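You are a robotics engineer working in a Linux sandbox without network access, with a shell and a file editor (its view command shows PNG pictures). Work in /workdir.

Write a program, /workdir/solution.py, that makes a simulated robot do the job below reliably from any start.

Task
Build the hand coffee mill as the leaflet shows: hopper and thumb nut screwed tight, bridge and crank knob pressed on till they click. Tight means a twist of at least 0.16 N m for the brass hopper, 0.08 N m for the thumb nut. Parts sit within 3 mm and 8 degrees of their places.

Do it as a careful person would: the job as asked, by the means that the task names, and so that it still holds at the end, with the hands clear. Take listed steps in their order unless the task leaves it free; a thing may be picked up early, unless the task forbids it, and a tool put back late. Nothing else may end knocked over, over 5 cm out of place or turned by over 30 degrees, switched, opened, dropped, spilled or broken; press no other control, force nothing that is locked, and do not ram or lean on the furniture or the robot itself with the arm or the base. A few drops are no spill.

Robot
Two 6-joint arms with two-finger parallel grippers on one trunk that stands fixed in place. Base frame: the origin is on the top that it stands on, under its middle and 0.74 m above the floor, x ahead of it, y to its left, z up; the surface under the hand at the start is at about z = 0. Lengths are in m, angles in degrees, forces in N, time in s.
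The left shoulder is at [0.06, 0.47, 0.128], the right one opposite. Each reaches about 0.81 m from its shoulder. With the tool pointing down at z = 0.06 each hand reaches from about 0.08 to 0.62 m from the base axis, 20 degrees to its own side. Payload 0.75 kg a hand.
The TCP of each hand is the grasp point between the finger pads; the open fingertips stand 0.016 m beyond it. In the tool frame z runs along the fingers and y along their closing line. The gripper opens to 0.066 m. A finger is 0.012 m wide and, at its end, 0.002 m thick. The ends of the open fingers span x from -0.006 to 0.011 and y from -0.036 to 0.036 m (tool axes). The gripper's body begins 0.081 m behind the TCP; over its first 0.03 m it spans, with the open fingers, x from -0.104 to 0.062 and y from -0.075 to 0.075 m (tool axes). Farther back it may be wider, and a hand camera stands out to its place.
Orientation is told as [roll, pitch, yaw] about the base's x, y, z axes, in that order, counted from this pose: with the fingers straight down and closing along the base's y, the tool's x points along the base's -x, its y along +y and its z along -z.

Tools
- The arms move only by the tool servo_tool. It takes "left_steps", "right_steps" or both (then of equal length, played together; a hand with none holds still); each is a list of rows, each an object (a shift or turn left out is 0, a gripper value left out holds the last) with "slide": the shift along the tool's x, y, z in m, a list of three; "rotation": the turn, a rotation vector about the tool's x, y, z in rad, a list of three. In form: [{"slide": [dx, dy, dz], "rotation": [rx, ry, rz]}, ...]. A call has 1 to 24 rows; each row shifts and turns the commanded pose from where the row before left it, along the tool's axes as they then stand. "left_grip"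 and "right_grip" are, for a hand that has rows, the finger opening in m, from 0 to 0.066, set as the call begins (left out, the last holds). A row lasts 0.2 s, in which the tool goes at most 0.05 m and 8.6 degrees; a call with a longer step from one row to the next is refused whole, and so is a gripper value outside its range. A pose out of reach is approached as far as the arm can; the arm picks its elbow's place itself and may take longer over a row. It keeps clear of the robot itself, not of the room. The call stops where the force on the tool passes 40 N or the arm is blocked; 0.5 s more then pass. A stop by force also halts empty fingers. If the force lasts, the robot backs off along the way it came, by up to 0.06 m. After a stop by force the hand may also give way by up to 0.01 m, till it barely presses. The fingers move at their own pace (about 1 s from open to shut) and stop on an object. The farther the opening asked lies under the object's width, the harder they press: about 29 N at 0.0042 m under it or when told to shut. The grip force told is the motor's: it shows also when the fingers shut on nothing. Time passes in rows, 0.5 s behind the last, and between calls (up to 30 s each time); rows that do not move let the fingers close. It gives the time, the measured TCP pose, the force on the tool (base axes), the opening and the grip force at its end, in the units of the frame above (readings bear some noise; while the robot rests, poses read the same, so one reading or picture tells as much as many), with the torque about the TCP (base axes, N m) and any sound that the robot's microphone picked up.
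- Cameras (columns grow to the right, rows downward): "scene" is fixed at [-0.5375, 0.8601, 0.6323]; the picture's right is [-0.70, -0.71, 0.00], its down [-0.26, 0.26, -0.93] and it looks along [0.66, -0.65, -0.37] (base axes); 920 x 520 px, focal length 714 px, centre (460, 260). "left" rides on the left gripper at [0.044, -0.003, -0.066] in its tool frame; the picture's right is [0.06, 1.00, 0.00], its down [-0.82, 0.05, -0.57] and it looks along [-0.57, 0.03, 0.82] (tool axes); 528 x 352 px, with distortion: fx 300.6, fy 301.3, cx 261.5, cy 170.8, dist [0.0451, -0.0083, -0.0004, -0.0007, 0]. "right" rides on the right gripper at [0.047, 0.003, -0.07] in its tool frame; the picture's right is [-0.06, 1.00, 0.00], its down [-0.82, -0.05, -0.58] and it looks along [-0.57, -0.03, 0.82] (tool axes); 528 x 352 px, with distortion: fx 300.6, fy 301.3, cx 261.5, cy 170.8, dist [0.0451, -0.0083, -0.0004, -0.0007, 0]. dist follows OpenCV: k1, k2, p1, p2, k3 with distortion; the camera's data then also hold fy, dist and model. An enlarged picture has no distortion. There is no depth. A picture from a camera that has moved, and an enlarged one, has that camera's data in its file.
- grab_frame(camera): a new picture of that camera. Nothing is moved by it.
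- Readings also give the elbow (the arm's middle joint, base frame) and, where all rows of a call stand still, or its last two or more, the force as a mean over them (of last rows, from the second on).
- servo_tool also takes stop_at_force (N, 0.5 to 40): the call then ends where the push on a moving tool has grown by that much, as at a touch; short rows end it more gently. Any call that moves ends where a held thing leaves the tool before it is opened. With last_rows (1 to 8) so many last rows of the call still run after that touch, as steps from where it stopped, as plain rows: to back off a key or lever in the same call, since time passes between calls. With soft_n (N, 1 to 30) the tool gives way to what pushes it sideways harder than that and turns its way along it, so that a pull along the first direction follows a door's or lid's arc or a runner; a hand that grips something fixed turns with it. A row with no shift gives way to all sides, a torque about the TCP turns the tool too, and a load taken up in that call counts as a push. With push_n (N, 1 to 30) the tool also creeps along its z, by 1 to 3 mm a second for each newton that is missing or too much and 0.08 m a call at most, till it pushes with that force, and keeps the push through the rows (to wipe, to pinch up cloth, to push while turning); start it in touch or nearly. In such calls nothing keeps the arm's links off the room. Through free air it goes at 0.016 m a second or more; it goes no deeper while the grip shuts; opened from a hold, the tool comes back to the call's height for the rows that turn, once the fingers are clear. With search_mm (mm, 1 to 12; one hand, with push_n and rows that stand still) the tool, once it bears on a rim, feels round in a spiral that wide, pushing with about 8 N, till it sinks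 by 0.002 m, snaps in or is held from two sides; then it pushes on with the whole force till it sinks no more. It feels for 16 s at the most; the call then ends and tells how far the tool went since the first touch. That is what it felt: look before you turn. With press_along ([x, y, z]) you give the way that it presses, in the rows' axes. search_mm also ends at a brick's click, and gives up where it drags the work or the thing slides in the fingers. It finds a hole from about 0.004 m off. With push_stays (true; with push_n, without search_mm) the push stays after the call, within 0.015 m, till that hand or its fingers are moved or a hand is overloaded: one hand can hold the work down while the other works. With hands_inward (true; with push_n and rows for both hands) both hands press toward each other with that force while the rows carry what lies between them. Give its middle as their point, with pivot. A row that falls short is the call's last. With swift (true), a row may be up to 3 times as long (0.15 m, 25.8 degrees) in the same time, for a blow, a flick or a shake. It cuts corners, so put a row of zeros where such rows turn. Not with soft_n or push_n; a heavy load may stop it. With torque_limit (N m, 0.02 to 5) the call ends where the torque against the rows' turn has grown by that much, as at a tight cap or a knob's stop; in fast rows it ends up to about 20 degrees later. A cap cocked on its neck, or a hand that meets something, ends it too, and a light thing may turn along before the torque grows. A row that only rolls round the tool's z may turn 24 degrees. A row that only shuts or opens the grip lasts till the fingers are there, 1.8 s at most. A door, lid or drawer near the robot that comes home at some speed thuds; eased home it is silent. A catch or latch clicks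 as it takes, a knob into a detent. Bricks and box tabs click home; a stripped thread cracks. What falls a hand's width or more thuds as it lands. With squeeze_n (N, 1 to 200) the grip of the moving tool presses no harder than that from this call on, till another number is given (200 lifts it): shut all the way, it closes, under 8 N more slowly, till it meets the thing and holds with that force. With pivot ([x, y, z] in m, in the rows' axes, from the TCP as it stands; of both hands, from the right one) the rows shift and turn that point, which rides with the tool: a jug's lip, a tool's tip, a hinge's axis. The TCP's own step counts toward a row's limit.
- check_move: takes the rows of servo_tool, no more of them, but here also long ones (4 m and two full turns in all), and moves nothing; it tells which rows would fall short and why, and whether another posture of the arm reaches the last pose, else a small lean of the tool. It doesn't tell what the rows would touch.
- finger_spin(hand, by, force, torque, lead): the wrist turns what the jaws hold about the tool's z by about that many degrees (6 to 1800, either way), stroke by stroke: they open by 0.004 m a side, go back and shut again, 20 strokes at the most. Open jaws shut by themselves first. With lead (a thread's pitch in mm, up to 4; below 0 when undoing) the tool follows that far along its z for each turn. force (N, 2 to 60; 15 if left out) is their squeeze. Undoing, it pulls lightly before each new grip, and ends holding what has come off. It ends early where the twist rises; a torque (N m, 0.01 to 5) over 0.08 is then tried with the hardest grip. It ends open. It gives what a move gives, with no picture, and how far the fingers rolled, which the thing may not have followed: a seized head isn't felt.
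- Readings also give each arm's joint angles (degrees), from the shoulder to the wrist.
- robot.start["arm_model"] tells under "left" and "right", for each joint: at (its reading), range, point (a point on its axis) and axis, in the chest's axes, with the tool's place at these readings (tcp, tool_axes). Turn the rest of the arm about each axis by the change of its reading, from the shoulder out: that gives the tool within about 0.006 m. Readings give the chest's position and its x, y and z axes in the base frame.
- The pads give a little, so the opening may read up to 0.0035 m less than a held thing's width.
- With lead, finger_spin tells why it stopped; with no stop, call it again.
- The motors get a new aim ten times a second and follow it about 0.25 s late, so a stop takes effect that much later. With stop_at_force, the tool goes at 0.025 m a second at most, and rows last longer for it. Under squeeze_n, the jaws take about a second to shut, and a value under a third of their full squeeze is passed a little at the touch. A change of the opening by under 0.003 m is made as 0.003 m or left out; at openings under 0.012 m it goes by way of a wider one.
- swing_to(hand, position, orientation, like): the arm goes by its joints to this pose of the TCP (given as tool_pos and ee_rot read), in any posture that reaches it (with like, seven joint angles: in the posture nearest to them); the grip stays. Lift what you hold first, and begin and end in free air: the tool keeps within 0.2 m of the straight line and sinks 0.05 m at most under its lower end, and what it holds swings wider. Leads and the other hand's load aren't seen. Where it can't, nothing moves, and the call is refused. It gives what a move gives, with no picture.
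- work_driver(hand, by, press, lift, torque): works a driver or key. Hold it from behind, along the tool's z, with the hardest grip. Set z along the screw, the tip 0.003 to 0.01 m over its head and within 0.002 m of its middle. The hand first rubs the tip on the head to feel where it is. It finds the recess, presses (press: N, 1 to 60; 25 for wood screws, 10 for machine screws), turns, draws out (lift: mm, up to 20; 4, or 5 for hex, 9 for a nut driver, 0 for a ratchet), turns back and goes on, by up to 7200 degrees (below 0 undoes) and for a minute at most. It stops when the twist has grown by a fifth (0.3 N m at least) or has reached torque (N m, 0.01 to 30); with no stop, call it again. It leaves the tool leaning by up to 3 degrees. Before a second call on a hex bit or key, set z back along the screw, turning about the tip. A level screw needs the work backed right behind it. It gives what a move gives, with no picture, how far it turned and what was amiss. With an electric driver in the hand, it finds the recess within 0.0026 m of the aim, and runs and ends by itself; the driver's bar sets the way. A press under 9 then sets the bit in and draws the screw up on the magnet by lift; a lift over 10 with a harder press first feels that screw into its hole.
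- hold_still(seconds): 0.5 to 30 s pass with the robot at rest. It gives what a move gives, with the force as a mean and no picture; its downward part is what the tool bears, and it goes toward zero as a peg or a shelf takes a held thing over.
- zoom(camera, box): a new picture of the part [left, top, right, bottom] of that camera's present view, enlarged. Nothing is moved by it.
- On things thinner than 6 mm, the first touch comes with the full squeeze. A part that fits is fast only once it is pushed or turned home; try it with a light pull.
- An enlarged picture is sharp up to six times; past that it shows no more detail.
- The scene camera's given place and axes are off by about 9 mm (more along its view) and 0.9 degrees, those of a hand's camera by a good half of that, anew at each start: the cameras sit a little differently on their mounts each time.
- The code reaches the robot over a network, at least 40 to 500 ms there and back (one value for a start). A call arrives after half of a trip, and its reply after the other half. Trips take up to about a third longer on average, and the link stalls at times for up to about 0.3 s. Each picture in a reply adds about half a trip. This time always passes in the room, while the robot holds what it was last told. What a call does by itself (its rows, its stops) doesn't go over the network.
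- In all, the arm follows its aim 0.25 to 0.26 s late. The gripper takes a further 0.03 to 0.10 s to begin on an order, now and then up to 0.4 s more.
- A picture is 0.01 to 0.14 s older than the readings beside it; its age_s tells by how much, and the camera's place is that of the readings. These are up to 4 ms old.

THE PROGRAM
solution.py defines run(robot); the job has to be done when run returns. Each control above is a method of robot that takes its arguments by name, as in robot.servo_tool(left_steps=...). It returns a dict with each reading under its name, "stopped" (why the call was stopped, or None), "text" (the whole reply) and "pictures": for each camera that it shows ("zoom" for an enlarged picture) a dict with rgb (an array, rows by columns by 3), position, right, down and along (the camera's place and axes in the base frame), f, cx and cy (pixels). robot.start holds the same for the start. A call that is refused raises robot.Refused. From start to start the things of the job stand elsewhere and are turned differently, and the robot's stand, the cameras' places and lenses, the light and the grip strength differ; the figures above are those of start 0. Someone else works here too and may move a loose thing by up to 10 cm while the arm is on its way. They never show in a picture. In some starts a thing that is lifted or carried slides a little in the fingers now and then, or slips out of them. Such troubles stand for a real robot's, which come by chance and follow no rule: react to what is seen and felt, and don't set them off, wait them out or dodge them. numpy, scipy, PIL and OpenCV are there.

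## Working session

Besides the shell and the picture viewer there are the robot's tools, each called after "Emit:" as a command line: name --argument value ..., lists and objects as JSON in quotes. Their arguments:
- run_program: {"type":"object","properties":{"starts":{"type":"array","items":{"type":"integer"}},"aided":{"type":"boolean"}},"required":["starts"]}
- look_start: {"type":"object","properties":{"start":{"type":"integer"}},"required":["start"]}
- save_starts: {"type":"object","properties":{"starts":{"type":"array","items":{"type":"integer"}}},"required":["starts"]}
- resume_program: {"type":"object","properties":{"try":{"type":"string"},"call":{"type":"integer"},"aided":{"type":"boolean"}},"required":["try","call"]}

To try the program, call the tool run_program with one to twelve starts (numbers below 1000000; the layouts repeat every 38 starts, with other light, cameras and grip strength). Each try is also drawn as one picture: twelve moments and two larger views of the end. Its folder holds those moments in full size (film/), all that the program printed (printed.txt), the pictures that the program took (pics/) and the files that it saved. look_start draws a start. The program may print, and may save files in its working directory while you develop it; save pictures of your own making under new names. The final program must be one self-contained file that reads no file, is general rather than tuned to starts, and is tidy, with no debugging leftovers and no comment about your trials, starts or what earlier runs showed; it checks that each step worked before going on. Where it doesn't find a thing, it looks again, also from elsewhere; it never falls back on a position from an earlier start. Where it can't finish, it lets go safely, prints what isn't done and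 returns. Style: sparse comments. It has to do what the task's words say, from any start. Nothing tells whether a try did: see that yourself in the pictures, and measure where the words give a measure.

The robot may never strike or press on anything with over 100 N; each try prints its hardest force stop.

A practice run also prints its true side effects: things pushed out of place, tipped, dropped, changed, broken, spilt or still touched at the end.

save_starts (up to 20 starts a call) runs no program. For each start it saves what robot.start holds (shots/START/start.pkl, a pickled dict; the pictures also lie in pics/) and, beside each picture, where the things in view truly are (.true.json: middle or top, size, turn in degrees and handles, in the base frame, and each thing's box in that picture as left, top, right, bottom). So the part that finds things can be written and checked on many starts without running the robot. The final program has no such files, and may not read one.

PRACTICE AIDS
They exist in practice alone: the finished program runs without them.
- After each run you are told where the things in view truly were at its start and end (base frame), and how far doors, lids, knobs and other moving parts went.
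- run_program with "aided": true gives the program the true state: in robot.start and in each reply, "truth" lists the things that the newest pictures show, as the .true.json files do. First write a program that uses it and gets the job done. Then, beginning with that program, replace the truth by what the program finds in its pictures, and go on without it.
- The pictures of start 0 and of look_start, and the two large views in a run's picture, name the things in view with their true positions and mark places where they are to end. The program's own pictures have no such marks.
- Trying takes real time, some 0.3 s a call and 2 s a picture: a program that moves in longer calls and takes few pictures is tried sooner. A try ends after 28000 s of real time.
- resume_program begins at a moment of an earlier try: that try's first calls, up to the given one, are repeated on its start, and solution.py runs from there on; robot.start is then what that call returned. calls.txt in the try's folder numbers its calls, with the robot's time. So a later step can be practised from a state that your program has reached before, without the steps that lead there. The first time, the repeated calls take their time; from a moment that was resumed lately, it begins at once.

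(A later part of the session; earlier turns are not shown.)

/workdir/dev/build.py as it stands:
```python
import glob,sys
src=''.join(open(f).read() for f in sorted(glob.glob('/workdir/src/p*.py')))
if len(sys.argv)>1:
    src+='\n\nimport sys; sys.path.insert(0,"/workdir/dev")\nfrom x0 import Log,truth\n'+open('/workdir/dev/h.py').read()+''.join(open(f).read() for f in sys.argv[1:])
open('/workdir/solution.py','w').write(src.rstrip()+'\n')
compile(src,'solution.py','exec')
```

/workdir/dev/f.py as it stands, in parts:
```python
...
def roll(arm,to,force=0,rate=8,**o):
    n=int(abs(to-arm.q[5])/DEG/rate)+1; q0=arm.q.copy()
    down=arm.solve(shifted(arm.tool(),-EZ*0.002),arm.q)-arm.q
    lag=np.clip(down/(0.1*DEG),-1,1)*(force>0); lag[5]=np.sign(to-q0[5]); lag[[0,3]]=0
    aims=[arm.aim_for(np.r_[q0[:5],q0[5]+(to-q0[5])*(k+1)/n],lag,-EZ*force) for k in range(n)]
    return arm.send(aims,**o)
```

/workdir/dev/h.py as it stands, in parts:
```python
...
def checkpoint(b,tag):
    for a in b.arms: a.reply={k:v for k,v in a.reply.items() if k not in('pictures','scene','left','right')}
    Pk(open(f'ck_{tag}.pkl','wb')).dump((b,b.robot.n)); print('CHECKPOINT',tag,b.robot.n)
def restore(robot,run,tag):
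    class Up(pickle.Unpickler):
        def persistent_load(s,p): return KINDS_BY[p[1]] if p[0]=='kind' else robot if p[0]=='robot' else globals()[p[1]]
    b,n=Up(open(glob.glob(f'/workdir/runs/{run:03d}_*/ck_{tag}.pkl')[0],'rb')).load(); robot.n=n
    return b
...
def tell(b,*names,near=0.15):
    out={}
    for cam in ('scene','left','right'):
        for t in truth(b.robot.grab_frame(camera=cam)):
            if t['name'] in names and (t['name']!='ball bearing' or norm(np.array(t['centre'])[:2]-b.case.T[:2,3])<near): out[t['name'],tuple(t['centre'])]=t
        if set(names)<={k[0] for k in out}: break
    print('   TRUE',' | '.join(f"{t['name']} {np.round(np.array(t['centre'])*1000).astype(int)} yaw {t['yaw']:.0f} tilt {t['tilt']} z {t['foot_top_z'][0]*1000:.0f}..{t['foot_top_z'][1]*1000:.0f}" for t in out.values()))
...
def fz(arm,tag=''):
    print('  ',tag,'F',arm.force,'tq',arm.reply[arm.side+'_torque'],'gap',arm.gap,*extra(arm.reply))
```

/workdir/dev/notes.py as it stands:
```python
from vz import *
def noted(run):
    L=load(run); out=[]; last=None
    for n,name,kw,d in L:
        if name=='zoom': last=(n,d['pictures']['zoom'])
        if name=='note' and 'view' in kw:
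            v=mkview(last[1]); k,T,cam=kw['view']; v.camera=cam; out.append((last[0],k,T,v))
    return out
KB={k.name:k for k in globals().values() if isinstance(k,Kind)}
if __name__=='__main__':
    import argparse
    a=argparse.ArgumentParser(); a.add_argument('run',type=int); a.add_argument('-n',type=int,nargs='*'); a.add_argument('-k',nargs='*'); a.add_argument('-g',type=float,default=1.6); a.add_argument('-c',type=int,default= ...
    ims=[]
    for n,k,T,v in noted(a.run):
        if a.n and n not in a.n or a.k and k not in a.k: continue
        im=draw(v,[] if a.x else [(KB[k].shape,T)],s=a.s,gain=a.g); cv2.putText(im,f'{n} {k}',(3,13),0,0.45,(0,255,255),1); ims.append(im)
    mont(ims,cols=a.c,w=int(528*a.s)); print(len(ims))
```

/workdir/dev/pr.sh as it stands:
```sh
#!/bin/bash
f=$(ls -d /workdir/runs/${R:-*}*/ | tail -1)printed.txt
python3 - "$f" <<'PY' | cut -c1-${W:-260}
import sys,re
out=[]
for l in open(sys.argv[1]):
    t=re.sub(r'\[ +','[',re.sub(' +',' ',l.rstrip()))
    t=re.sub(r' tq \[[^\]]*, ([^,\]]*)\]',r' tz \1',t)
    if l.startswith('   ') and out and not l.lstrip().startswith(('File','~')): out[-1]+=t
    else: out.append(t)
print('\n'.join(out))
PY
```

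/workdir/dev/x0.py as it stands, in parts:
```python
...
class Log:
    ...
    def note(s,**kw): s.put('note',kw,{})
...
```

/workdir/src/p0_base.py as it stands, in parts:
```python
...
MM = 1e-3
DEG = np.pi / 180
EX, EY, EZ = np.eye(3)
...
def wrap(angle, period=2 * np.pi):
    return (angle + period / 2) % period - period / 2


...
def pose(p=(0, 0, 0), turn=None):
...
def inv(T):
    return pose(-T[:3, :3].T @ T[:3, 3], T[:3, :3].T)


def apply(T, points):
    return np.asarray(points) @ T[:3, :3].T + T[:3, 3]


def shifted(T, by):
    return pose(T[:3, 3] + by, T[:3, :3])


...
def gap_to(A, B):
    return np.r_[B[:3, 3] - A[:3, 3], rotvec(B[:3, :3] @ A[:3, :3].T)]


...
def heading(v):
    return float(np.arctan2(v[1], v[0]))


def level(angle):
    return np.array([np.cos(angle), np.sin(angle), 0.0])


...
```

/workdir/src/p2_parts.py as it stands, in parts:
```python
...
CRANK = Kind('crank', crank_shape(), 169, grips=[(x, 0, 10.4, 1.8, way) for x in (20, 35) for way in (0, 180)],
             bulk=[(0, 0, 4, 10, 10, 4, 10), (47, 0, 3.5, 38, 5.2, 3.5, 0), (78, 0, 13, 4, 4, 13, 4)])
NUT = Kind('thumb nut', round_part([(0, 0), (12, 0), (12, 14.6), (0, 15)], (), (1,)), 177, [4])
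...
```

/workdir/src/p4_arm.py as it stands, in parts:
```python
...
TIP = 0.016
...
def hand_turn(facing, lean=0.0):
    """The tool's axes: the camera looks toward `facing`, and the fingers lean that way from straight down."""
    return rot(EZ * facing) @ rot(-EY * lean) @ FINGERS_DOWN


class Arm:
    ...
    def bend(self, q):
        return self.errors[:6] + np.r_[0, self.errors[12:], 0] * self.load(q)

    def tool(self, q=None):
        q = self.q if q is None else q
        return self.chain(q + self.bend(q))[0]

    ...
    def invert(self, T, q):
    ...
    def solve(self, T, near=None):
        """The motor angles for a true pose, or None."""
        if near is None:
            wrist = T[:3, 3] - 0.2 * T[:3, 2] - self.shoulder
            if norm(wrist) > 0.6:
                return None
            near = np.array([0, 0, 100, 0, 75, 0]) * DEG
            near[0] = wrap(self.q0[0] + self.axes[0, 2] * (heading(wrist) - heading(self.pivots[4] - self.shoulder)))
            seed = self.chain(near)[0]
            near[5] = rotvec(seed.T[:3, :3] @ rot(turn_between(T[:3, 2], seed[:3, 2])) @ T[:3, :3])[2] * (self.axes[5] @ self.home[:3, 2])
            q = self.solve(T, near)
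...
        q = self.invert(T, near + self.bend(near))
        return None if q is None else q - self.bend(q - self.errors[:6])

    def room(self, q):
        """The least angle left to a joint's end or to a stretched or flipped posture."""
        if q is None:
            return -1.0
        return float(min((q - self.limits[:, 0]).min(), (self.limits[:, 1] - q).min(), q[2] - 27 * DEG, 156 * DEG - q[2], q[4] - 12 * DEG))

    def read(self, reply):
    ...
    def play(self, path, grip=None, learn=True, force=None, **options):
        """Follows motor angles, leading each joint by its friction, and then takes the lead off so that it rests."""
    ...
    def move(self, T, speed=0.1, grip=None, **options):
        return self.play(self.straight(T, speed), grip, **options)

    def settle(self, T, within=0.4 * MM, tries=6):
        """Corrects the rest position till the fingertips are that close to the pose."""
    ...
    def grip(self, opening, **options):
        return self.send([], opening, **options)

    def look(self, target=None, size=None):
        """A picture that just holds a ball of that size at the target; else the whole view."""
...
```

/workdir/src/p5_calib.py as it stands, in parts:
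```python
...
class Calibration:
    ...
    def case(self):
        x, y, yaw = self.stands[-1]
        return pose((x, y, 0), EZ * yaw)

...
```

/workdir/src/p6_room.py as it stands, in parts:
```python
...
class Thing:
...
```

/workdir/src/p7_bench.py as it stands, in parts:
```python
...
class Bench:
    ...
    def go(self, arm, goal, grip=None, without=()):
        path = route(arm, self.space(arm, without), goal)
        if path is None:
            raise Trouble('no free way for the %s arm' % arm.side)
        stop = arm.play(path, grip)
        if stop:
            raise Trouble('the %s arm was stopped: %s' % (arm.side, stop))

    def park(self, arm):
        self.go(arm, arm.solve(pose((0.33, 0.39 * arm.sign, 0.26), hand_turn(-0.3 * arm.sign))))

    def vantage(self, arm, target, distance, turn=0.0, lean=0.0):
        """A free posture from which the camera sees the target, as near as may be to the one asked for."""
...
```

Emit:
resume_program --try "028_start14" --call 739 --aided true

```text
start 14: the program ran to its end; ended at 1110 s after 69 calls; force stops 0; side effects: mill nut is still touched; picture: runs/030_start14/film.png
truly, at the start (base frame, m): mill case middle [0.332, -0.009, 0.045], turned 43.0 degrees; grounds drawer middle [0.245, 0.271, 0.029], turned -90.0 degrees; ball bearing middle [0.173, 0.213, 0.004], turned 102.0 degrees; ball bearing middle [0.225, 0.183, 0.013], turned -171.0 degrees; spindle middle [0.445, 0.348, 0.074], turned -90.0 degrees; cone burr middle [0.479, 0.391, 0.019], turned 158.0 degrees; ring burr middle [0.496, 0.234, 0.022], turned 116.0 degrees; hopper lid middle [0.27, -0.262, 0.015], turned 105.0 degrees; spacer middle [0.081, -0.3, 0.004], turned -41.0 degrees; crank middle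 [0.336, -0.197, 0.022], turned 2.0 degrees; brass hopper middle [0.403, 0.252, 0.04], turned -73.0 degrees; bearing bridge middle [0.159, -0.158, 0.007], turned 100.0 degrees; thumb nut middle [0.363, -0.305, 0.017], turned 18.0 degrees; crank knob middle [0.42, -0.382, 0.025], turned 144.0 degrees; crank board middle [0.371, -0.256, 0.008], turned -87.0 degrees; burr board middle [0.359, 0.263, 0.017], turned -90.0 degrees
truly, at the end (base frame, m): mill case middle [0.201, 0.002, 0.045], turned 91.0 degrees; grounds drawer middle [0.217, 0.003, 0.034], turned 91.0 degrees; hopper lid middle [0.201, 0.002, 0.156], turned 133.0 degrees; spacer middle [0.201, 0.001, 0.165], turned 100.0 degrees; crank middle [0.162, 0.004, 0.179], turned 175.0 degrees; brass hopper middle [0.201, 0.002, 0.111], turned -142.0 degrees; bearing bridge middle [0.201, 0.002, 0.143], turned 92.0 degrees; thumb nut middle [0.201, 0.001, 0.191], turned 73.0 degrees; crank knob middle [0.42, -0.382, 0.025], turned 144.0 degrees; burr board middle [0.359, 0.263, 0.017], turned -90.0 degrees; crank board middle [0.371, -0.256, 0.008], turned -87.0 degrees
[74.41 29.67 52.13 -1.68 97.04  9.33] [  3.66  -1.06 202.67]
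None [  1.55  -1.42 202.68] 58.841871629112774
    F [-2.3 -9.2 -7.8] tq [0.12, -0.19, 0.09] gap 0.023
   TRUE crank [200  42 179] yaw 91 tilt 7 z 160..198 | thumb nut [200   3 192] yaw 3 tilt 0 z 184..200
None [ -0.25  -1.84 202.51] 108.60590067537686
    F [2.4 8.  4.3] tq [-0.12, -0.02, 0.15] gap 0.023
   TRUE crank [220  38 178] yaw 61 tilt 7 z 160..197 | thumb nut [201   4 192] yaw -47 tilt 1 z 184..200 | crank [220  38 179] yaw 61 tilt 7 z 160..197
   TRUE crank [220  38 179] yaw 61 tilt 7 z 160..197 | thumb nut [201   4 192] yaw -47 tilt 1 z 184..199
centred [ -0.88   0.05 222.8 ]
centred [ -0.42  -0.32 205.57]
   TRUE crank [220  38 179] yaw 61 tilt 7 z 160..197 | thumb nut [201   4 192] yaw -47 tilt 1 z 184..199
[ -0.3    0.37 205.68]
None [ -0.29   0.78 205.36] -50.26161801453518
    F [ 4.9 18.   7. ] tq [-0.21, 0.05, 0.07] gap 0.0231
   TRUE crank [222  36 179] yaw 58 tilt 7 z 161..197 | thumb nut [201   2 191] yaw -147 tilt 0 z 184..199
None [ -0.98   0.91 205.16] 49.42616631169578
    F [-1.4 -5.  -3.6] tq [0.28, -0.09, 0.08] gap 0.0231
   TRUE crank [240   7 179] yaw 8 tilt 7 z 160..198 | thumb nut [201   1 191] yaw 113 tilt 1 z 184..199
None [ -1.08   1.11 204.94] 149.65388189177233
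    F [ 2.4 10.4  2.4] tq [-0.13, 0.07, 0.12] gap 0.0231
   TRUE crank [239  -8 179] yaw -15 tilt 7 z 160..197 | thumb nut [201   2 191] yaw 13 tilt 1 z 184..199
   TRUE crank [239  -8 179] yaw -15 tilt 7 z 160..197 | thumb nut [201   2 191] yaw 13 tilt 0 z 184..199
centred [ -0.68   0.15 222.59]
centred [ -0.89   0.39 204.41]
   TRUE crank [239  -8 179] yaw -15 tilt 7 z 160..197 | thumb nut [201   2 191] yaw 13 tilt 0 z 184..199
[ -0.11   0.16 204.28]
None [ -1.1    0.01 204.41] -50.57494325523392
    F [ 1.1  2.4 -0.8] tq [0.03, -0.05, 0.09] gap 0.0227
   TRUE crank [188 -35 179] yaw -110 tilt 7 z 160..197 | thumb nut [201   2 191] yaw -86 tilt 0 z 184..199
None [ -1.35   1.61 204.23] 49.618666968295656
    F [ 1.2  2.5 -0.1] tq [-0.07, 0.16, 0.15] gap 0.0227
   TRUE crank [162   3 179] yaw 178 tilt 7 z 160..197 | thumb nut [201   1 191] yaw 173 tilt 0 z 183..199
None [ -0.67   1.29 203.98] 149.43352549646644
    F [2.6 4.3 0.4] tq [0.23, -0.07, 0.1] gap 0.0227
   TRUE crank [162   4 179] yaw 175 tilt 7 z 160..198 | thumb nut [201   1 191] yaw 73 tilt 1 z 183..199
```

```bash
cd /workdir; bash dev/pr.sh
```

```text
[74.41 29.67 52.13 -1.68 97.04 9.33] [3.66 -1.06 202.67]
None [1.55 -1.42 202.68] 58.841871629112774 F [-2.3 -9.2 -7.8] tz 0.09 gap 0.023 TRUE crank [200 42 179] yaw 91 tilt 7 z 160..198 | thumb nut [200 3 192] yaw 3 tilt 0 z 184..200
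None [-0.25 -1.84 202.51] 108.60590067537686 F [2.4 8. 4.3] tz 0.15 gap 0.023 TRUE crank [220 38 178] yaw 61 tilt 7 z 160..197 | thumb nut [201 4 192] yaw -47 tilt 1 z 184..200 | crank [220 38 179] yaw 61 tilt 7 z 160..197 TRUE crank [220 38 179] yaw 61 tilt 7
centred [-0.88 0.05 222.8 ]
centred [-0.42 -0.32 205.57] TRUE crank [220 38 179] yaw 61 tilt 7 z 160..197 | thumb nut [201 4 192] yaw -47 tilt 1 z 184..199
[-0.3 0.37 205.68]
None [-0.29 0.78 205.36] -50.26161801453518 F [4.9 18. 7. ] tz 0.07 gap 0.0231 TRUE crank [222 36 179] yaw 58 tilt 7 z 161..197 | thumb nut [201 2 191] yaw -147 tilt 0 z 184..199
None [-0.98 0.91 205.16] 49.42616631169578 F [-1.4 -5. -3.6] tz 0.08 gap 0.0231 TRUE crank [240 7 179] yaw 8 tilt 7 z 160..198 | thumb nut [201 1 191] yaw 113 tilt 1 z 184..199
None [-1.08 1.11 204.94] 149.65388189177233 F [2.4 10.4 2.4] tz 0.12 gap 0.0231 TRUE crank [239 -8 179] yaw -15 tilt 7 z 160..197 | thumb nut [201 2 191] yaw 13 tilt 1 z 184..199 TRUE crank [239 -8 179] yaw -15 tilt 7 z 160..197 | thumb nut [201 2 191] yaw 13 
centred [-0.68 0.15 222.59]
centred [-0.89 0.39 204.41] TRUE crank [239 -8 179] yaw -15 tilt 7 z 160..197 | thumb nut [201 2 191] yaw 13 tilt 0 z 184..199
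[-0.11 0.16 204.28]
None [-1.1 0.01 204.41] -50.57494325523392 F [1.1 2.4 -0.8] tz 0.09 gap 0.0227 TRUE crank [188 -35 179] yaw -110 tilt 7 z 160..197 | thumb nut [201 2 191] yaw -86 tilt 0 z 184..199
None [-1.35 1.61 204.23] 49.618666968295656 F [1.2 2.5 -0.1] tz 0.15 gap 0.0227 TRUE crank [162 3 179] yaw 178 tilt 7 z 160..197 | thumb nut [201 1 191] yaw 173 tilt 0 z 183..199
None [-0.67 1.29 203.98] 149.43352549646644 F [2.6 4.3 0.4] tz 0.1 gap 0.0227 TRUE crank [162 4 179] yaw 175 tilt 7 z 160..198 | thumb nut [201 1 191] yaw 73 tilt 1 z 183..199
```

```bash
cd /workdir
python3 - <<'E'
import re
s=open('src/p4_arm.py').read()
old=s[s.index("            q = self.solve(T, near)\n            if q is not None:"):s.index("        q = self.invert(T, near + self.bend(near))")]
new='''            q = self.solve(T, near)
            if q is not None and q[4] + self.errors[4] < 0:
                q = self.solve(T, np.r_[q[:3], q[3] + np.pi, -q[4] - 2 * self.errors[4], q[5] + np.pi])
            return None if q is None else wrap(q)
'''
s=s.replace(old,new); open('src/p4_arm.py','w').write(s)
E
cat > dev/t6.py <<'E'
def run(robot):
    robot=Log(robot); b=restore(robot,28,'nut_on'); arm=b.right; L=b.left
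    off=lambda:apply(inv(b.case.T),arm.tool()[:3,3])/MM
    def centre(z):
        X=arm.tool(); X=pose(apply(b.case.T,(0,0,z+TIP)),hand_turn(heading(-X[:3,0]))); arm.settle(X,0.8*MM,2); print('centred',off())
    names=('thumb nut','crank','mill case')
    arm.play([arm.q],learn=False); arm.grip(0.034); arm.held=None; arm.move(shifted(arm.tool(),EZ*0.025),0.05); b.built.append(Thing(NUT,pose((0,0,0.184))))
    b.park(arm)
    crank=[t for t in b.built if t.kind is CRANK][0]; crank.T=pose((0,0,0.169),EZ*30*DEG)@pose(turn=EY*6*DEG)
    mid=apply(b.case.T,(0.02,0,0.175))
    for turn,lean,d in ((0,30,0.2),(30,10,0.17)):
        b.go(L,b.vantage(L,mid,d,turn*DEG,lean*DEG)); v=L.look(mid,0.19); robot.note(view=('crank',b.case.T@crank.T,v.camera))
    def fork(a,r,z=0.181,lean=80*DEG,roll=np.pi):
        return b.case.T@pose(turn=EZ*a)@pose((r,0,z),hand_turn(np.pi,lean))@pose((-0.003*np.cos(roll),0,0),EZ*roll)
    for a in (0,30):
      for rl in (0,np.pi):
        q=L.solve(fork(a*DEG,0.085,roll=rl)); print(a,rl,None if q is None else q/DEG,L.room(q))
    b.go(L,L.solve(fork(30*DEG,0.125)),0.03); L.settle(fork(30*DEG,0.125),MM,2); v=L.look(); robot.note(view=('crank',b.case.T@crank.T,v.camera))
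    L.move(fork(30*DEG,0.085),0.04); fz(L); tell(b,*names); L.grip(0.014); L.look()
    for a in (15,0): L.move(fork(a*DEG,0.085),0.04); fz(L); tell(b,*names)
    crank.T=pose((0,0,0.169)); checkpoint(b,'fork')
    X=pose(apply(b.case.T,(0,0,0.208+TIP)),hand_turn(75*DEG)); b.go(arm,arm.solve(X),0.034); centre(0.205)
    z=0.188; rest=L.tool()
    for k in range(10):
        roll(arm,-160*DEG); centre(z); arm.grip(0)
        stop=roll(arm,160*DEG,2,torque_limit=0.15); L.read(arm.reply); print(stop,off(),arm.q[5]/DEG,gap_to(rest,L.tool())[:3]/MM); fz(arm); tell(b,*names)
        if stop: break
        z=max(z-0.0009,0.181)
        arm.play([arm.q],learn=False); arm.grip(0.034)
    checkpoint(b,'nut_down')
    for k in range(5):
        stop=roll(arm,arm.q[5]+(2+k)*DEG,2); L.read(arm.reply); print(stop,off(),arm.q[5]/DEG,gap_to(rest,L.tool())[:3]/MM); fz(arm); tell(b,*names)
    checkpoint(b,'nut_tight')
E
python3 dev/build.py dev/e.py dev/f.py dev/t6.py
```

```text
(no output)
```

Emit:
resume_program --try "028_start14" --call 739 --aided true

```text
start 14: the program crashed; ended at 1065 s after 17 calls; force stops 0; side effects: none; picture: runs/031_start14/film.png
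truly, at the start (base frame, m): mill case middle [0.332, -0.009, 0.045], turned 43.0 degrees; grounds drawer middle [0.245, 0.271, 0.029], turned -90.0 degrees; ball bearing middle [0.173, 0.213, 0.004], turned 102.0 degrees; ball bearing middle [0.225, 0.183, 0.013], turned -171.0 degrees; spindle middle [0.445, 0.348, 0.074], turned -90.0 degrees; cone burr middle [0.479, 0.391, 0.019], turned 158.0 degrees; ring burr middle [0.496, 0.234, 0.022], turned 116.0 degrees; hopper lid middle [0.27, -0.262, 0.015], turned 105.0 degrees; spacer middle [0.081, -0.3, 0.004], turned -41.0 degrees; crank middle [0.336, -0.197, 0.022], turned 2.0 degrees; brass hopper middle [0.403, 0.252, 0.04], turned -73.0 degrees; bearing bridge middle [0.159, -0.158, 0.007], turned 100.0 degrees; thumb nut middle [0.363, -0.305, 0.017], turned 18.0 degrees; crank knob middle [0.42, -0.382, 0.025], turned 144.0 degrees; crank board middle [0.371, -0.256, 0.008], turned -87.0 degrees; burr board middle [0.359, 0.263, 0.017], turned -90.0 degrees
truly, at the end (base frame, m): mill case middle [0.201, 0.002, 0.045], turned 91.0 degrees; spindle middle [0.201, 0.003, 0.124], turned -119.0 degrees; hopper lid middle [0.201, 0.003, 0.156], turned 133.0 degrees; spacer middle [0.201, 0.003, 0.165], turned -47.0 degrees; crank middle [0.181, 0.037, 0.179], turned 121.0 degrees; brass hopper middle [0.201, 0.002, 0.111], turned -142.0 degrees; bearing bridge middle [0.201, 0.002, 0.143], turned 92.0 degrees; thumb nut middle [0.201, 0.003, 0.192], turned 52.0 degrees; crank knob middle [0.42, -0.382, 0.025], turned 144.0 degrees; crank board middle [0.371, -0.256, 0.008], turned -87.0 degrees; burr board middle [0.359, 0.263, 0.017], turned -90.0 degrees; mill leaflet middle [0.63, -0.275, 0.133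], turned -90.0 degrees
0 0 [  55.36   -8.    143.57  129.6    44.22 -147.69] 0.21697340637679075
0 3.141592653589793 [ 55.22  -7.05 144.2  130.66  45.42  30.69] 0.20587948406081802
30 0 [  92.58   -7.81  143.36 -130.71   44.66  146.19] 0.22063077445555246
30 3.141592653589793 [  92.74   -6.85  143.98 -131.76   45.84  -32.18] 0.20974127376866702
    F [-0.9  2.9  1.7] tq [0.14, 0.05, -0.06] gap 0.03
   TRUE mill case [201   2  45] yaw 91 tilt 0 z 0..90 | crank [181  37 179] yaw 121 tilt 7 z 160..197 | thumb nut [201   3 192] yaw 52 tilt 0 z 184..200
Traceback (most recent call last):
  File "solution.py", line 1294, in run
    for a in (15,0): L.move(fork(a*DEG,0.085),0.04); fz(L); tell(b,*names)
                     ~~~~~~^^^^^^^^^^^^^^^^^^^^^^^^
  File "solution.py", line 674, in move
    return self.play(self.straight(T, speed), grip, **options)
                     ~~~~~~~~~~~~~^^^^^^^^^^
  File "solution.py", line 669, in straight
    raise Trouble('a pose is out of reach of the %s arm' % self.side)
<run_path>.Trouble: a pose is out of reach of the left arm
```

```bash
cd /workdir; bash dev/pr.sh
```

```text
0 0 [55.36 -8. 143.57 129.6 44.22 -147.69] 0.21697340637679075
0 3.141592653589793 [55.22 -7.05 144.2 130.66 45.42 30.69] 0.20587948406081802
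30 0 [92.58 -7.81 143.36 -130.71 44.66 146.19] 0.22063077445555246
30 3.141592653589793 [92.74 -6.85 143.98 -131.76 45.84 -32.18] 0.20974127376866702 F [-0.9 2.9 1.7] tz -0.06 gap 0.03 TRUE mill case [201 2 45] yaw 91 tilt 0 z 0..90 | crank [181 37 179] yaw 121 tilt 7 z 160..197 | thumb nut [201 3 192] yaw 52 tilt 0 z 184..20
Traceback (most recent call last):
 File "solution.py", line 1294, in run for a in (15,0): L.move(fork(a*DEG,0.085),0.04); fz(L); tell(b,*names)
 File "solution.py", line 674, in move return self.play(self.straight(T, speed), grip, **options)
 File "solution.py", line 669, in straight raise Trouble('a pose is out of reach of the %s arm' % self.side)
<run_path>.Trouble: a pose is out of reach of the left arm
```

```bash
cd /workdir; python3 - <<'E'
s=open('dev/t6.py').read()
s=s.replace("return b.case.T@pose(turn=EZ*a)@pose((r,0,z),hand_turn(np.pi,lean))","return b.case.T@pose(level(a)*0.078+(r-0.078,0,z),hand_turn(np.pi,lean))")
open('dev/t6.py','w').write(s)
E
python3 dev/build.py dev/e.py dev/f.py dev/t6.py
```

```text
(no output)
```

Emit:
resume_program --try "028_start14" --call 739 --aided true

```text
start 14: the program ran to its end; ended at 1276 s after 107 calls; force stops 0; side effects: mill crank is still touched; mill nut is still touched; picture: runs/032_start14/film.png
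truly, at the start (base frame, m): mill case middle [0.332, -0.009, 0.045], turned 43.0 degrees; grounds drawer middle [0.245, 0.271, 0.029], turned -90.0 degrees; ball bearing middle [0.173, 0.213, 0.004], turned 102.0 degrees; ball bearing middle [0.225, 0.183, 0.013], turned -171.0 degrees; spindle middle [0.445, 0.348, 0.074], turned -90.0 degrees; cone burr middle [0.479, 0.391, 0.019], turned 158.0 degrees; ring burr middle [0.496, 0.234, 0.022], turned 116.0 degrees; hopper lid middle [0.27, -0.262, 0.015], turned 105.0 degrees; spacer middle [0.081, -0.3, 0.004], turned -41.0 degrees; crank middle [0.336, -0.197, 0.022], turned 2.0 degrees; brass hopper middle [0.403, 0.252, 0.04], turned -73.0 degrees; bearing bridge middle [0.159, -0.158, 0.007], turned 100.0 degrees; thumb nut middle [0.363, -0.305, 0.017], turned 18.0 degrees; crank knob middle [0.42, -0.382, 0.025], turned 144.0 degrees; crank board middle [0.371, -0.256, 0.008], turned -87.0 degrees; burr board middle [0.359, 0.263, 0.017], turned -90.0 degrees
truly, at the end (base frame, m): mill case middle [0.201, 0.002, 0.045], turned 91.0 degrees; spindle middle [0.201, 0.002, 0.124], turned 117.0 degrees; hopper lid middle [0.201, 0.002, 0.156], turned 128.0 degrees; spacer middle [0.201, 0.002, 0.165], turned -60.0 degrees; crank middle [0.202, 0.04, 0.183], turned 86.0 degrees; brass hopper middle [0.201, 0.002, 0.111], turned -142.0 degrees; bearing bridge middle [0.201, 0.002, 0.143], turned 92.0 degrees; thumb nut middle [0.2, 0.001, 0.186], turned -72.0 degrees; crank knob middle [0.42, -0.382, 0.025], turned 144.0 degrees; burr board middle [0.359, 0.263, 0.017], turned -90.0 degrees; crank board middle [0.371, -0.256, 0.008], turned -87.0 degrees
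0913 [ 1.31 -0.36  2.01]
    F [1.  3.5 0. ] tq [0.07, -0.12, 0.12] gap 0.0228
   TRUE mill case [201   2  45] yaw 91 tilt 0 z 0..90 | crank [202  41 181] yaw 87 tilt 3 z 166..196 | thumb nut [200   2 187] yaw -74 tilt 0 z 179..194
centred [ -0.     0.36 198.3 ]
None [ -0.27   1.37 197.71] 159.4071552601738 [ 2.31 -0.75  2.51]
    F [0.9 5.9 2.1] tq [-0.05, -0.04, 0.12] gap 0.023
   TRUE mill case [201   2  45] yaw 91 tilt 0 z 0..90 | crank [203  41 181] yaw 86 tilt 2 z 166..196 | thumb nut [200   2 186] yaw -30 tilt 0 z 178..194
centred [  0.78  -0.07 197.46]
stopped in row 6 (right hand): the torque grew by the amount asked; the commanded pose is now the measured one [  0.58  -0.06 197.36] -120.54249656354541 [ 4.02 -0.24  2.31]
    F [-0.2  0.2  0. ] tq [-0.02, 0.17, -0.07] gap 0.0224 stopped in row 6 (right hand): the torque grew by the amount asked; the commanded pose is now the measured one
   TRUE mill case [201   2  45] yaw 91 tilt 0 z 0..90 | crank [203  41 182] yaw 86 tilt 1 z 169..196 | thumb nut [200   2 186] yaw -54 tilt 1 z 178..194
CHECKPOINT nut_down 836
None [  0.16  -0.24 197.43] -118.8385981084152 [ 4.02 -0.24  2.31]
    F [ 5.8 18.4  2.2] tq [-0.04, 0.06, 0.13] gap 0.0224
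   TRUE mill case [201   2  45] yaw 91 tilt 0 z 0..90 | crank [203  41 182] yaw 86 tilt 1 z 169..196 | thumb nut [200   2 186] yaw -56 tilt 1 z 178..194
None [ -0.25  -0.32 197.61] -116.35363758518267 [ 4.02 -0.24  2.31]
    F [ 6.  19.6  2. ] tq [-0.19, 0.09, 0.13] gap 0.0224
   TRUE mill case [201   2  45] yaw 91 tilt 0 z 0..90 | crank [203  40 182] yaw 86 tilt 1 z 169..196 | thumb nut [200   2 186] yaw -58 tilt 1 z 179..194
None [ -0.35  -0.21 197.7 ] -113.03905922647223 [ 4.02 -0.24  2.31]
    F [ 6.3 20.3  1.4] tq [-0.26, -0.07, 0.1] gap 0.0224
   TRUE mill case [201   2  45] yaw 91 tilt 0 z 0..90 | crank [203  40 183] yaw 86 tilt 1 z 169..196 | thumb nut [200   2 186] yaw -62 tilt 1 z 179..194
None [ -0.75  -0.09 197.77] -108.63438627331132 [ 4.12 -0.24  2.31]
    F [ 4.9 17.   1.4] tq [-0.06, -0.1, 0.09] gap 0.0224
   TRUE mill case [201   2  45] yaw 91 tilt 0 z 0..90 | crank [202  40 183] yaw 86 tilt 1 z 169..196 | thumb nut [200   2 186] yaw -66 tilt 1 z 179..194
None [ -1.15  -0.27 197.87] -103.3906230451722 [ 4.22 -0.14  2.31]
    F [ 5.9 20.9  1.7] tq [-0.3, -0.05, 0.12] gap 0.0224
   TRUE mill case [201   2  45] yaw 91 tilt 0 z 0..90 | crank [202  40 183] yaw 86 tilt 1 z 170..196 | thumb nut [200   1 186] yaw -72 tilt 1 z 179..194
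CHECKPOINT nut_tight 846
```

```bash
cd /workdir; bash dev/pr.sh
```

```text
0 0 [55.36 -8. 143.57 129.6 44.22 -147.69] 0.21697340637679075
0 3.141592653589793 [55.22 -7.05 144.2 130.66 45.42 30.69] 0.20587948406081802
30 0 [65.48 -9.66 145.33 142.5 39.45 -155.43] 0.18630259403652127
30 3.141592653589793 [65.38 -8.69 145.99 143.51 40.9 23.17] 0.17473107636129415 F [-1.5 3. -2.5] tz -0.04 gap 0.03 TRUE mill case [201 2 45] yaw 91 tilt 0 z 0..90 | crank [181 37 179] yaw 121 tilt 7 z 160..197 | thumb nut [201 3 192] yaw 52 tilt 0 z 184..200 F
CHECKPOINT fork 760
centred [1.11 -0.32 223.58]
centred [0.57 -0.77 202.89]
None [0.22 0.74 202.02] 159.74710713846395 [0.8 -0.58 1.31] F [0.4 2. 0.5] tz 0.1 gap 0.0227 TRUE mill case [201 2 45] yaw 91 tilt 0 z 0..90 | crank [202 41 181] yaw 88 tilt 3 z 165..196 | thumb nut [201 2 191] yaw 67 tilt 0 z 184..199
centred [-0.31 -0.24 202.01]
None [0.15 1.54 201.83] 159.80763451863697 [1.11 -0.66 1.81] F [-0.2 1. -0.2] tz 0.11 gap 0.023 TRUE mill case [201 2 45] yaw 91 tilt 0 z 0..90 | crank [202 41 181] yaw 87 tilt 3 z 166..197 | thumb nut [200 2 191] yaw 109 tilt 0 z 183..198
centred [0.39 -0.06 201.8 ]
None [-0.36 1.37 201.22] 159.70006578189344 [1.31 -0.66 1.91] F [-0.7 0.1 -1.4] tz 0.09 gap 0.023 TRUE mill case [201 2 45] yaw 91 tilt 0 z 0..90 | crank [202 41 181] yaw 87 tilt 3 z 166..196 | thumb nut [200 2 189] yaw 153 tilt 0 z 182..197
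centred [1.05 -1.18 201.96]
None [1.02 1.02 201.49] 159.59787180753395 [1.3 -0.46 2.11] F [-2.7 -9.1 -1.3] tz 0.15 gap 0.0224 TRUE mill case [201 2 45] yaw 91 tilt 0 z 0..90 | crank [203 41 181] yaw 88 tilt 3 z 166..196 | thumb nut [201 2 189] yaw -161 tilt 0 z 181..196
centred [0.25 2.14 200.29]
None [-0.76 1.78 200.1 ] 159.39944462872978 [1.3 -0.46 2.11] F [-1.2 -4.5 -0.6] tz 0.14 gap 0.0225 TRUE mill case [201 2 45] yaw 91 tilt 0 z 0..90 | crank [202 41 181] yaw 87 tilt 3 z 166..196 | thumb nut [200 2 188] yaw -118 tilt 1 z 180..195
centred [-0.75 -1.1 198.48]
None [-0.57 1.47 198.51] 159.24948682030913 [1.31 -0.36 2.01] F [1. 3.5 0. ] tz 0.12 gap 0.0228 TRUE mill case [201 2 45] yaw 91 tilt 0 z 0..90 | crank [202 41 181] yaw 87 tilt 3 z 166..196 | thumb nut [200 2 187] yaw -74 tilt 0 z 179..194
centred [-0. 0.36 198.3 ]
None [-0.27 1.37 197.71] 159.4071552601738 [2.31 -0.75 2.51] F [0.9 5.9 2.1] tz 0.12 gap 0.023 TRUE mill case [201 2 45] yaw 91 tilt 0 z 0..90 | crank [203 41 181] yaw 86 tilt 2 z 166..196 | thumb nut [200 2 186] yaw -30 tilt 0 z 178..194
centred [0.78 -0.07 197.46]
stopped in row 6 (right hand): the torque grew by the amount asked; the commanded pose is now the measured one [0.58 -0.06 197.36] -120.54249656354541 [4.02 -0.24 2.31] F [-0.2 0.2 0. ] tz -0.07 gap 0.0224 stopped in row 6 (right hand): the torque grew by the 
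CHECKPOINT nut_down 836
None [0.16 -0.24 197.43] -118.8385981084152 [4.02 -0.24 2.31] F [5.8 18.4 2.2] tz 0.13 gap 0.0224 TRUE mill case [201 2 45] yaw 91 tilt 0 z 0..90 | crank [203 41 182] yaw 86 tilt 1 z 169..196 | thumb nut [200 2 186] yaw -56 tilt 1 z 178..194
None [-0.25 -0.32 197.61] -116.35363758518267 [4.02 -0.24 2.31] F [6. 19.6 2. ] tz 0.13 gap 0.0224 TRUE mill case [201 2 45] yaw 91 tilt 0 z 0..90 | crank [203 40 182] yaw 86 tilt 1 z 169..196 | thumb nut [200 2 186] yaw -58 tilt 1 z 179..194
None [-0.35 -0.21 197.7 ] -113.03905922647223 [4.02 -0.24 2.31] F [6.3 20.3 1.4] tz 0.1 gap 0.0224 TRUE mill case [201 2 45] yaw 91 tilt 0 z 0..90 | crank [203 40 183] yaw 86 tilt 1 z 169..196 | thumb nut [200 2 186] yaw -62 tilt 1 z 179..194
None [-0.75 -0.09 197.77] -108.63438627331132 [4.12 -0.24 2.31] F [4.9 17. 1.4] tz 0.09 gap 0.0224 TRUE mill case [201 2 45] yaw 91 tilt 0 z 0..90 | crank [202 40 183] yaw 86 tilt 1 z 169..196 | thumb nut [200 2 186] yaw -66 tilt 1 z 179..194
None [-1.15 -0.27 197.87] -103.3906230451722 [4.22 -0.14 2.31] F [5.9 20.9 1.7] tz 0.12 gap 0.0224 TRUE mill case [201 2 45] yaw 91 tilt 0 z 0..90 | crank [202 40 183] yaw 86 tilt 1 z 170..196 | thumb nut [200 1 186] yaw -72 tilt 1 z 179..194
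CHECKPOINT nut_tight 846
```

```bash
cd /workdir
cat > dev/t6.py <<'E'
def run(robot):
    robot=Log(robot); b=restore(robot,32,'nut_tight'); arm=b.right; L=b.left
    off=lambda:apply(inv(b.case.T),arm.tool()[:3,3])/MM
    names=('thumb nut','crank','spindle'); rest=L.tool()
    def look(): 
        v=L.look(apply(b.case.T,(0,0,0.178)),0.05); robot.note(view=('crank',b.case.T@pose((0,0,0.169)),v.camera))
    look()
    for k in range(10):
        stop=roll(arm,arm.q[5]+25*DEG,2); L.read(arm.reply); print(stop,off(),arm.q[5]/DEG,gap_to(rest,L.tool())[:3]/MM); fz(arm); tell(b,*names)
        if k%3==0: look()
    checkpoint(b,'nut_tight')
E
python3 dev/build.py dev/e.py dev/f.py dev/t6.py
```

```text
(no output)
```

Emit:
resume_program --try "032_start14" --call 846 --aided true

```text
start 14: the program ran to its end; ended at 1297 s after 45 calls; force stops 0; side effects: mill crank is still touched; picture: runs/033_start14/film.png
truly, at the start (base frame, m): mill case middle [0.332, -0.009, 0.045], turned 43.0 degrees; grounds drawer middle [0.245, 0.271, 0.029], turned -90.0 degrees; ball bearing middle [0.173, 0.213, 0.004], turned 102.0 degrees; ball bearing middle [0.225, 0.183, 0.013], turned -171.0 degrees; spindle middle [0.445, 0.348, 0.074], turned -90.0 degrees; cone burr middle [0.479, 0.391, 0.019], turned 158.0 degrees; ring burr middle [0.496, 0.234, 0.022], turned 116.0 degrees; hopper lid middle [0.27, -0.262, 0.015], turned 105.0 degrees; spacer middle [0.081, -0.3, 0.004], turned -41.0 degrees; crank middle [0.336, -0.197, 0.022], turned 2.0 degrees; brass hopper middle [0.403, 0.252, 0.04], turned -73.0 degrees; bearing bridge middle [0.159, -0.158, 0.007], turned 100.0 degrees; thumb nut middle [0.363, -0.305, 0.017], turned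 18.0 degrees; crank knob middle [0.42, -0.382, 0.025], turned 144.0 degrees; crank board middle [0.371, -0.256, 0.008], turned -87.0 degrees; burr board middle [0.359, 0.263, 0.017], turned -90.0 degrees
truly, at the end (base frame, m): mill case middle [0.201, 0.002, 0.045], turned 91.0 degrees; hopper lid middle [0.201, 0.003, 0.156], turned 89.0 degrees; spacer middle [0.201, 0.003, 0.166], turned -98.0 degrees; crank middle [0.205, 0.042, 0.182], turned 85.0 degrees; brass hopper middle [0.201, 0.002, 0.111], turned -142.0 degrees; bearing bridge middle [0.201, 0.002, 0.143], turned 92.0 degrees; thumb nut middle [0.202, 0.004, 0.186], turned -115.0 degrees; crank knob middle [0.42, -0.382, 0.025], turned 144.0 degrees; burr board middle [0.359, 0.263, 0.017], turned -90.0 degrees; crank board middle [0.371, -0.256, 0.008], turned -87.0 degrees
None [ -1.76  -0.44 198.05] -78.69264098145077 [-0.2  0.1 -0.1]
    F [ 6.1 20.4  1.5] tq [-0.15, 0.06, 0.13] gap 0.0224
   TRUE crank [202  41 181] yaw 88 tilt 3 z 166..197 | thumb nut [200   2 187] yaw -96 tilt 1 z 179..194
None [ -1.64   0.55 198.15] -54.250414311244356 [3.34 0.76 1.71]
    F [ 4.8 18.4  1.4] tq [-0.08, -0.03, 0.28] gap 0.0223
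   TRUE crank [205  41 182] yaw 82 tilt 1 z 168..196 | thumb nut [200   3 187] yaw -118 tilt 1 z 179..194
None [ -5.26  -0.4  198.08] -29.918467028581066 [3.51 0.85 1.81]
    F [ 3.7 10.8  0.4] tq [0.07, -0.22, 0.3] gap 0.021
   TRUE crank [206  42 182] yaw 82 tilt 1 z 168..196 | thumb nut [200   4 186] yaw -120 tilt 1 z 179..194
None [ -9.18   2.15 200.34] -5.661015912798496 [1.6  0.13 1.31]
    F [ 0.5  3.  -0.7] tq [0.04, -0.24, 0.23] gap 0.0147
   TRUE crank [205  44 182] yaw 84 tilt 2 z 167..196 | thumb nut [201   6 187] yaw -125 tilt 1 z 179..195
stopped in row 4 (right hand): the held thing left the tool; the commanded pose is now the measured one [-13.55   2.93 203.68] 13.952242827578385 [1.1  0.03 1.21]
    F [ 0.3 -1.4 -0.1] tq [0.12, 0.07, 0.07] gap 0.0 stopped in row 4 (right hand): the held thing left the tool; the commanded pose is now the measured one
   TRUE crank [205  42 182] yaw 85 tilt 1 z 167..196 | thumb nut [202   4 186] yaw -121 tilt 1 z 178..194
None [-15.03   3.99 210.31] 38.87818462156678 [1.1  0.13 1.21]
    F [ 1.1  4.9 -0.8] tq [-0.06, -0.06, 0.07] gap 0.0
   TRUE crank [205  42 182] yaw 85 tilt 1 z 167..196 | thumb nut [202   4 186] yaw -117 tilt 1 z 178..194
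None [-16.62   4.56 215.83] 63.859538049899164 [1.1  0.12 1.21]
    F [ 0.7  0.5 -2.8] tq [0.08, 0.07, 0.08] gap 0.0
   TRUE crank [205  42 182] yaw 85 tilt 1 z 167..196 | thumb nut [202   4 186] yaw -116 tilt 1 z 178..194
None [-16.61   4.97 221.94] 88.65002499947907 [1.11 0.12 1.11]
    F [ 4.  12.9  4.1] tq [0.1, 0.01, 0.08] gap 0.0
   TRUE crank [205  42 182] yaw 85 tilt 2 z 167..196 | thumb nut [202   4 186] yaw -116 tilt 1 z 178..194
None [-17.9    5.73 229.24] 113.43772995373588 [1.11 0.22 1.11]
    F [ 4.5 16.3  6.2] tq [-0.11, -0.03, 0.07] gap 0.0
   TRUE crank [205  42 182] yaw 85 tilt 2 z 167..196 | thumb nut [202   4 186] yaw -115 tilt 1 z 178..194
None [-19.56   7.11 237.06] 138.38767364233377 [1.11 0.22 1.01]
    F [ 3.4 10.8  4. ] tq [0.04, -0.07, 0.08] gap 0.0
   TRUE crank [205  42 182] yaw 85 tilt 2 z 167..196 | thumb nut [202   4 186] yaw -115 tilt 1 z 178..194
CHECKPOINT nut_tight 891
```

```bash
cd /workdir; bash dev/pr.sh; cd dev; python3 notes.py 33 -x -c 2
```

```text
None [-1.76 -0.44 198.05] -78.69264098145077 [-0.2 0.1 -0.1] F [6.1 20.4 1.5] tz 0.13 gap 0.0224 TRUE crank [202 41 181] yaw 88 tilt 3 z 166..197 | thumb nut [200 2 187] yaw -96 tilt 1 z 179..194
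None [-1.64 0.55 198.15] -54.250414311244356 [3.34 0.76 1.71] F [4.8 18.4 1.4] tz 0.28 gap 0.0223 TRUE crank [205 41 182] yaw 82 tilt 1 z 168..196 | thumb nut [200 3 187] yaw -118 tilt 1 z 179..194
None [-5.26 -0.4 198.08] -29.918467028581066 [3.51 0.85 1.81] F [3.7 10.8 0.4] tz 0.3 gap 0.021 TRUE crank [206 42 182] yaw 82 tilt 1 z 168..196 | thumb nut [200 4 186] yaw -120 tilt 1 z 179..194
None [-9.18 2.15 200.34] -5.661015912798496 [1.6 0.13 1.31] F [0.5 3. -0.7] tz 0.23 gap 0.0147 TRUE crank [205 44 182] yaw 84 tilt 2 z 167..196 | thumb nut [201 6 187] yaw -125 tilt 1 z 179..195
stopped in row 4 (right hand): the held thing left the tool; the commanded pose is now the measured one [-13.55 2.93 203.68] 13.952242827578385 [1.1 0.03 1.21] F [0.3 -1.4 -0.1] tz 0.07 gap 0.0 stopped in row 4 (right hand): the held thing left the tool; the c
None [-15.03 3.99 210.31] 38.87818462156678 [1.1 0.13 1.21] F [1.1 4.9 -0.8] tz 0.07 gap 0.0 TRUE crank [205 42 182] yaw 85 tilt 1 z 167..196 | thumb nut [202 4 186] yaw -117 tilt 1 z 178..194
None [-16.62 4.56 215.83] 63.859538049899164 [1.1 0.12 1.21] F [0.7 0.5 -2.8] tz 0.08 gap 0.0 TRUE crank [205 42 182] yaw 85 tilt 1 z 167..196 | thumb nut [202 4 186] yaw -116 tilt 1 z 178..194
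None [-16.61 4.97 221.94] 88.65002499947907 [1.11 0.12 1.11] F [4. 12.9 4.1] tz 0.08 gap 0.0 TRUE crank [205 42 182] yaw 85 tilt 2 z 167..196 | thumb nut [202 4 186] yaw -116 tilt 1 z 178..194
None [-17.9 5.73 229.24] 113.43772995373588 [1.11 0.22 1.11] F [4.5 16.3 6.2] tz 0.07 gap 0.0 TRUE crank [205 42 182] yaw 85 tilt 2 z 167..196 | thumb nut [202 4 186] yaw -115 tilt 1 z 178..194
None [-19.56 7.11 237.06] 138.38767364233377 [1.11 0.22 1.01] F [3.4 10.8 4. ] tz 0.08 gap 0.0 TRUE crank [205 42 182] yaw 85 tilt 2 z 167..196 | thumb nut [202 4 186] yaw -115 tilt 1 z 178..194
CHECKPOINT nut_tight 891
5
```

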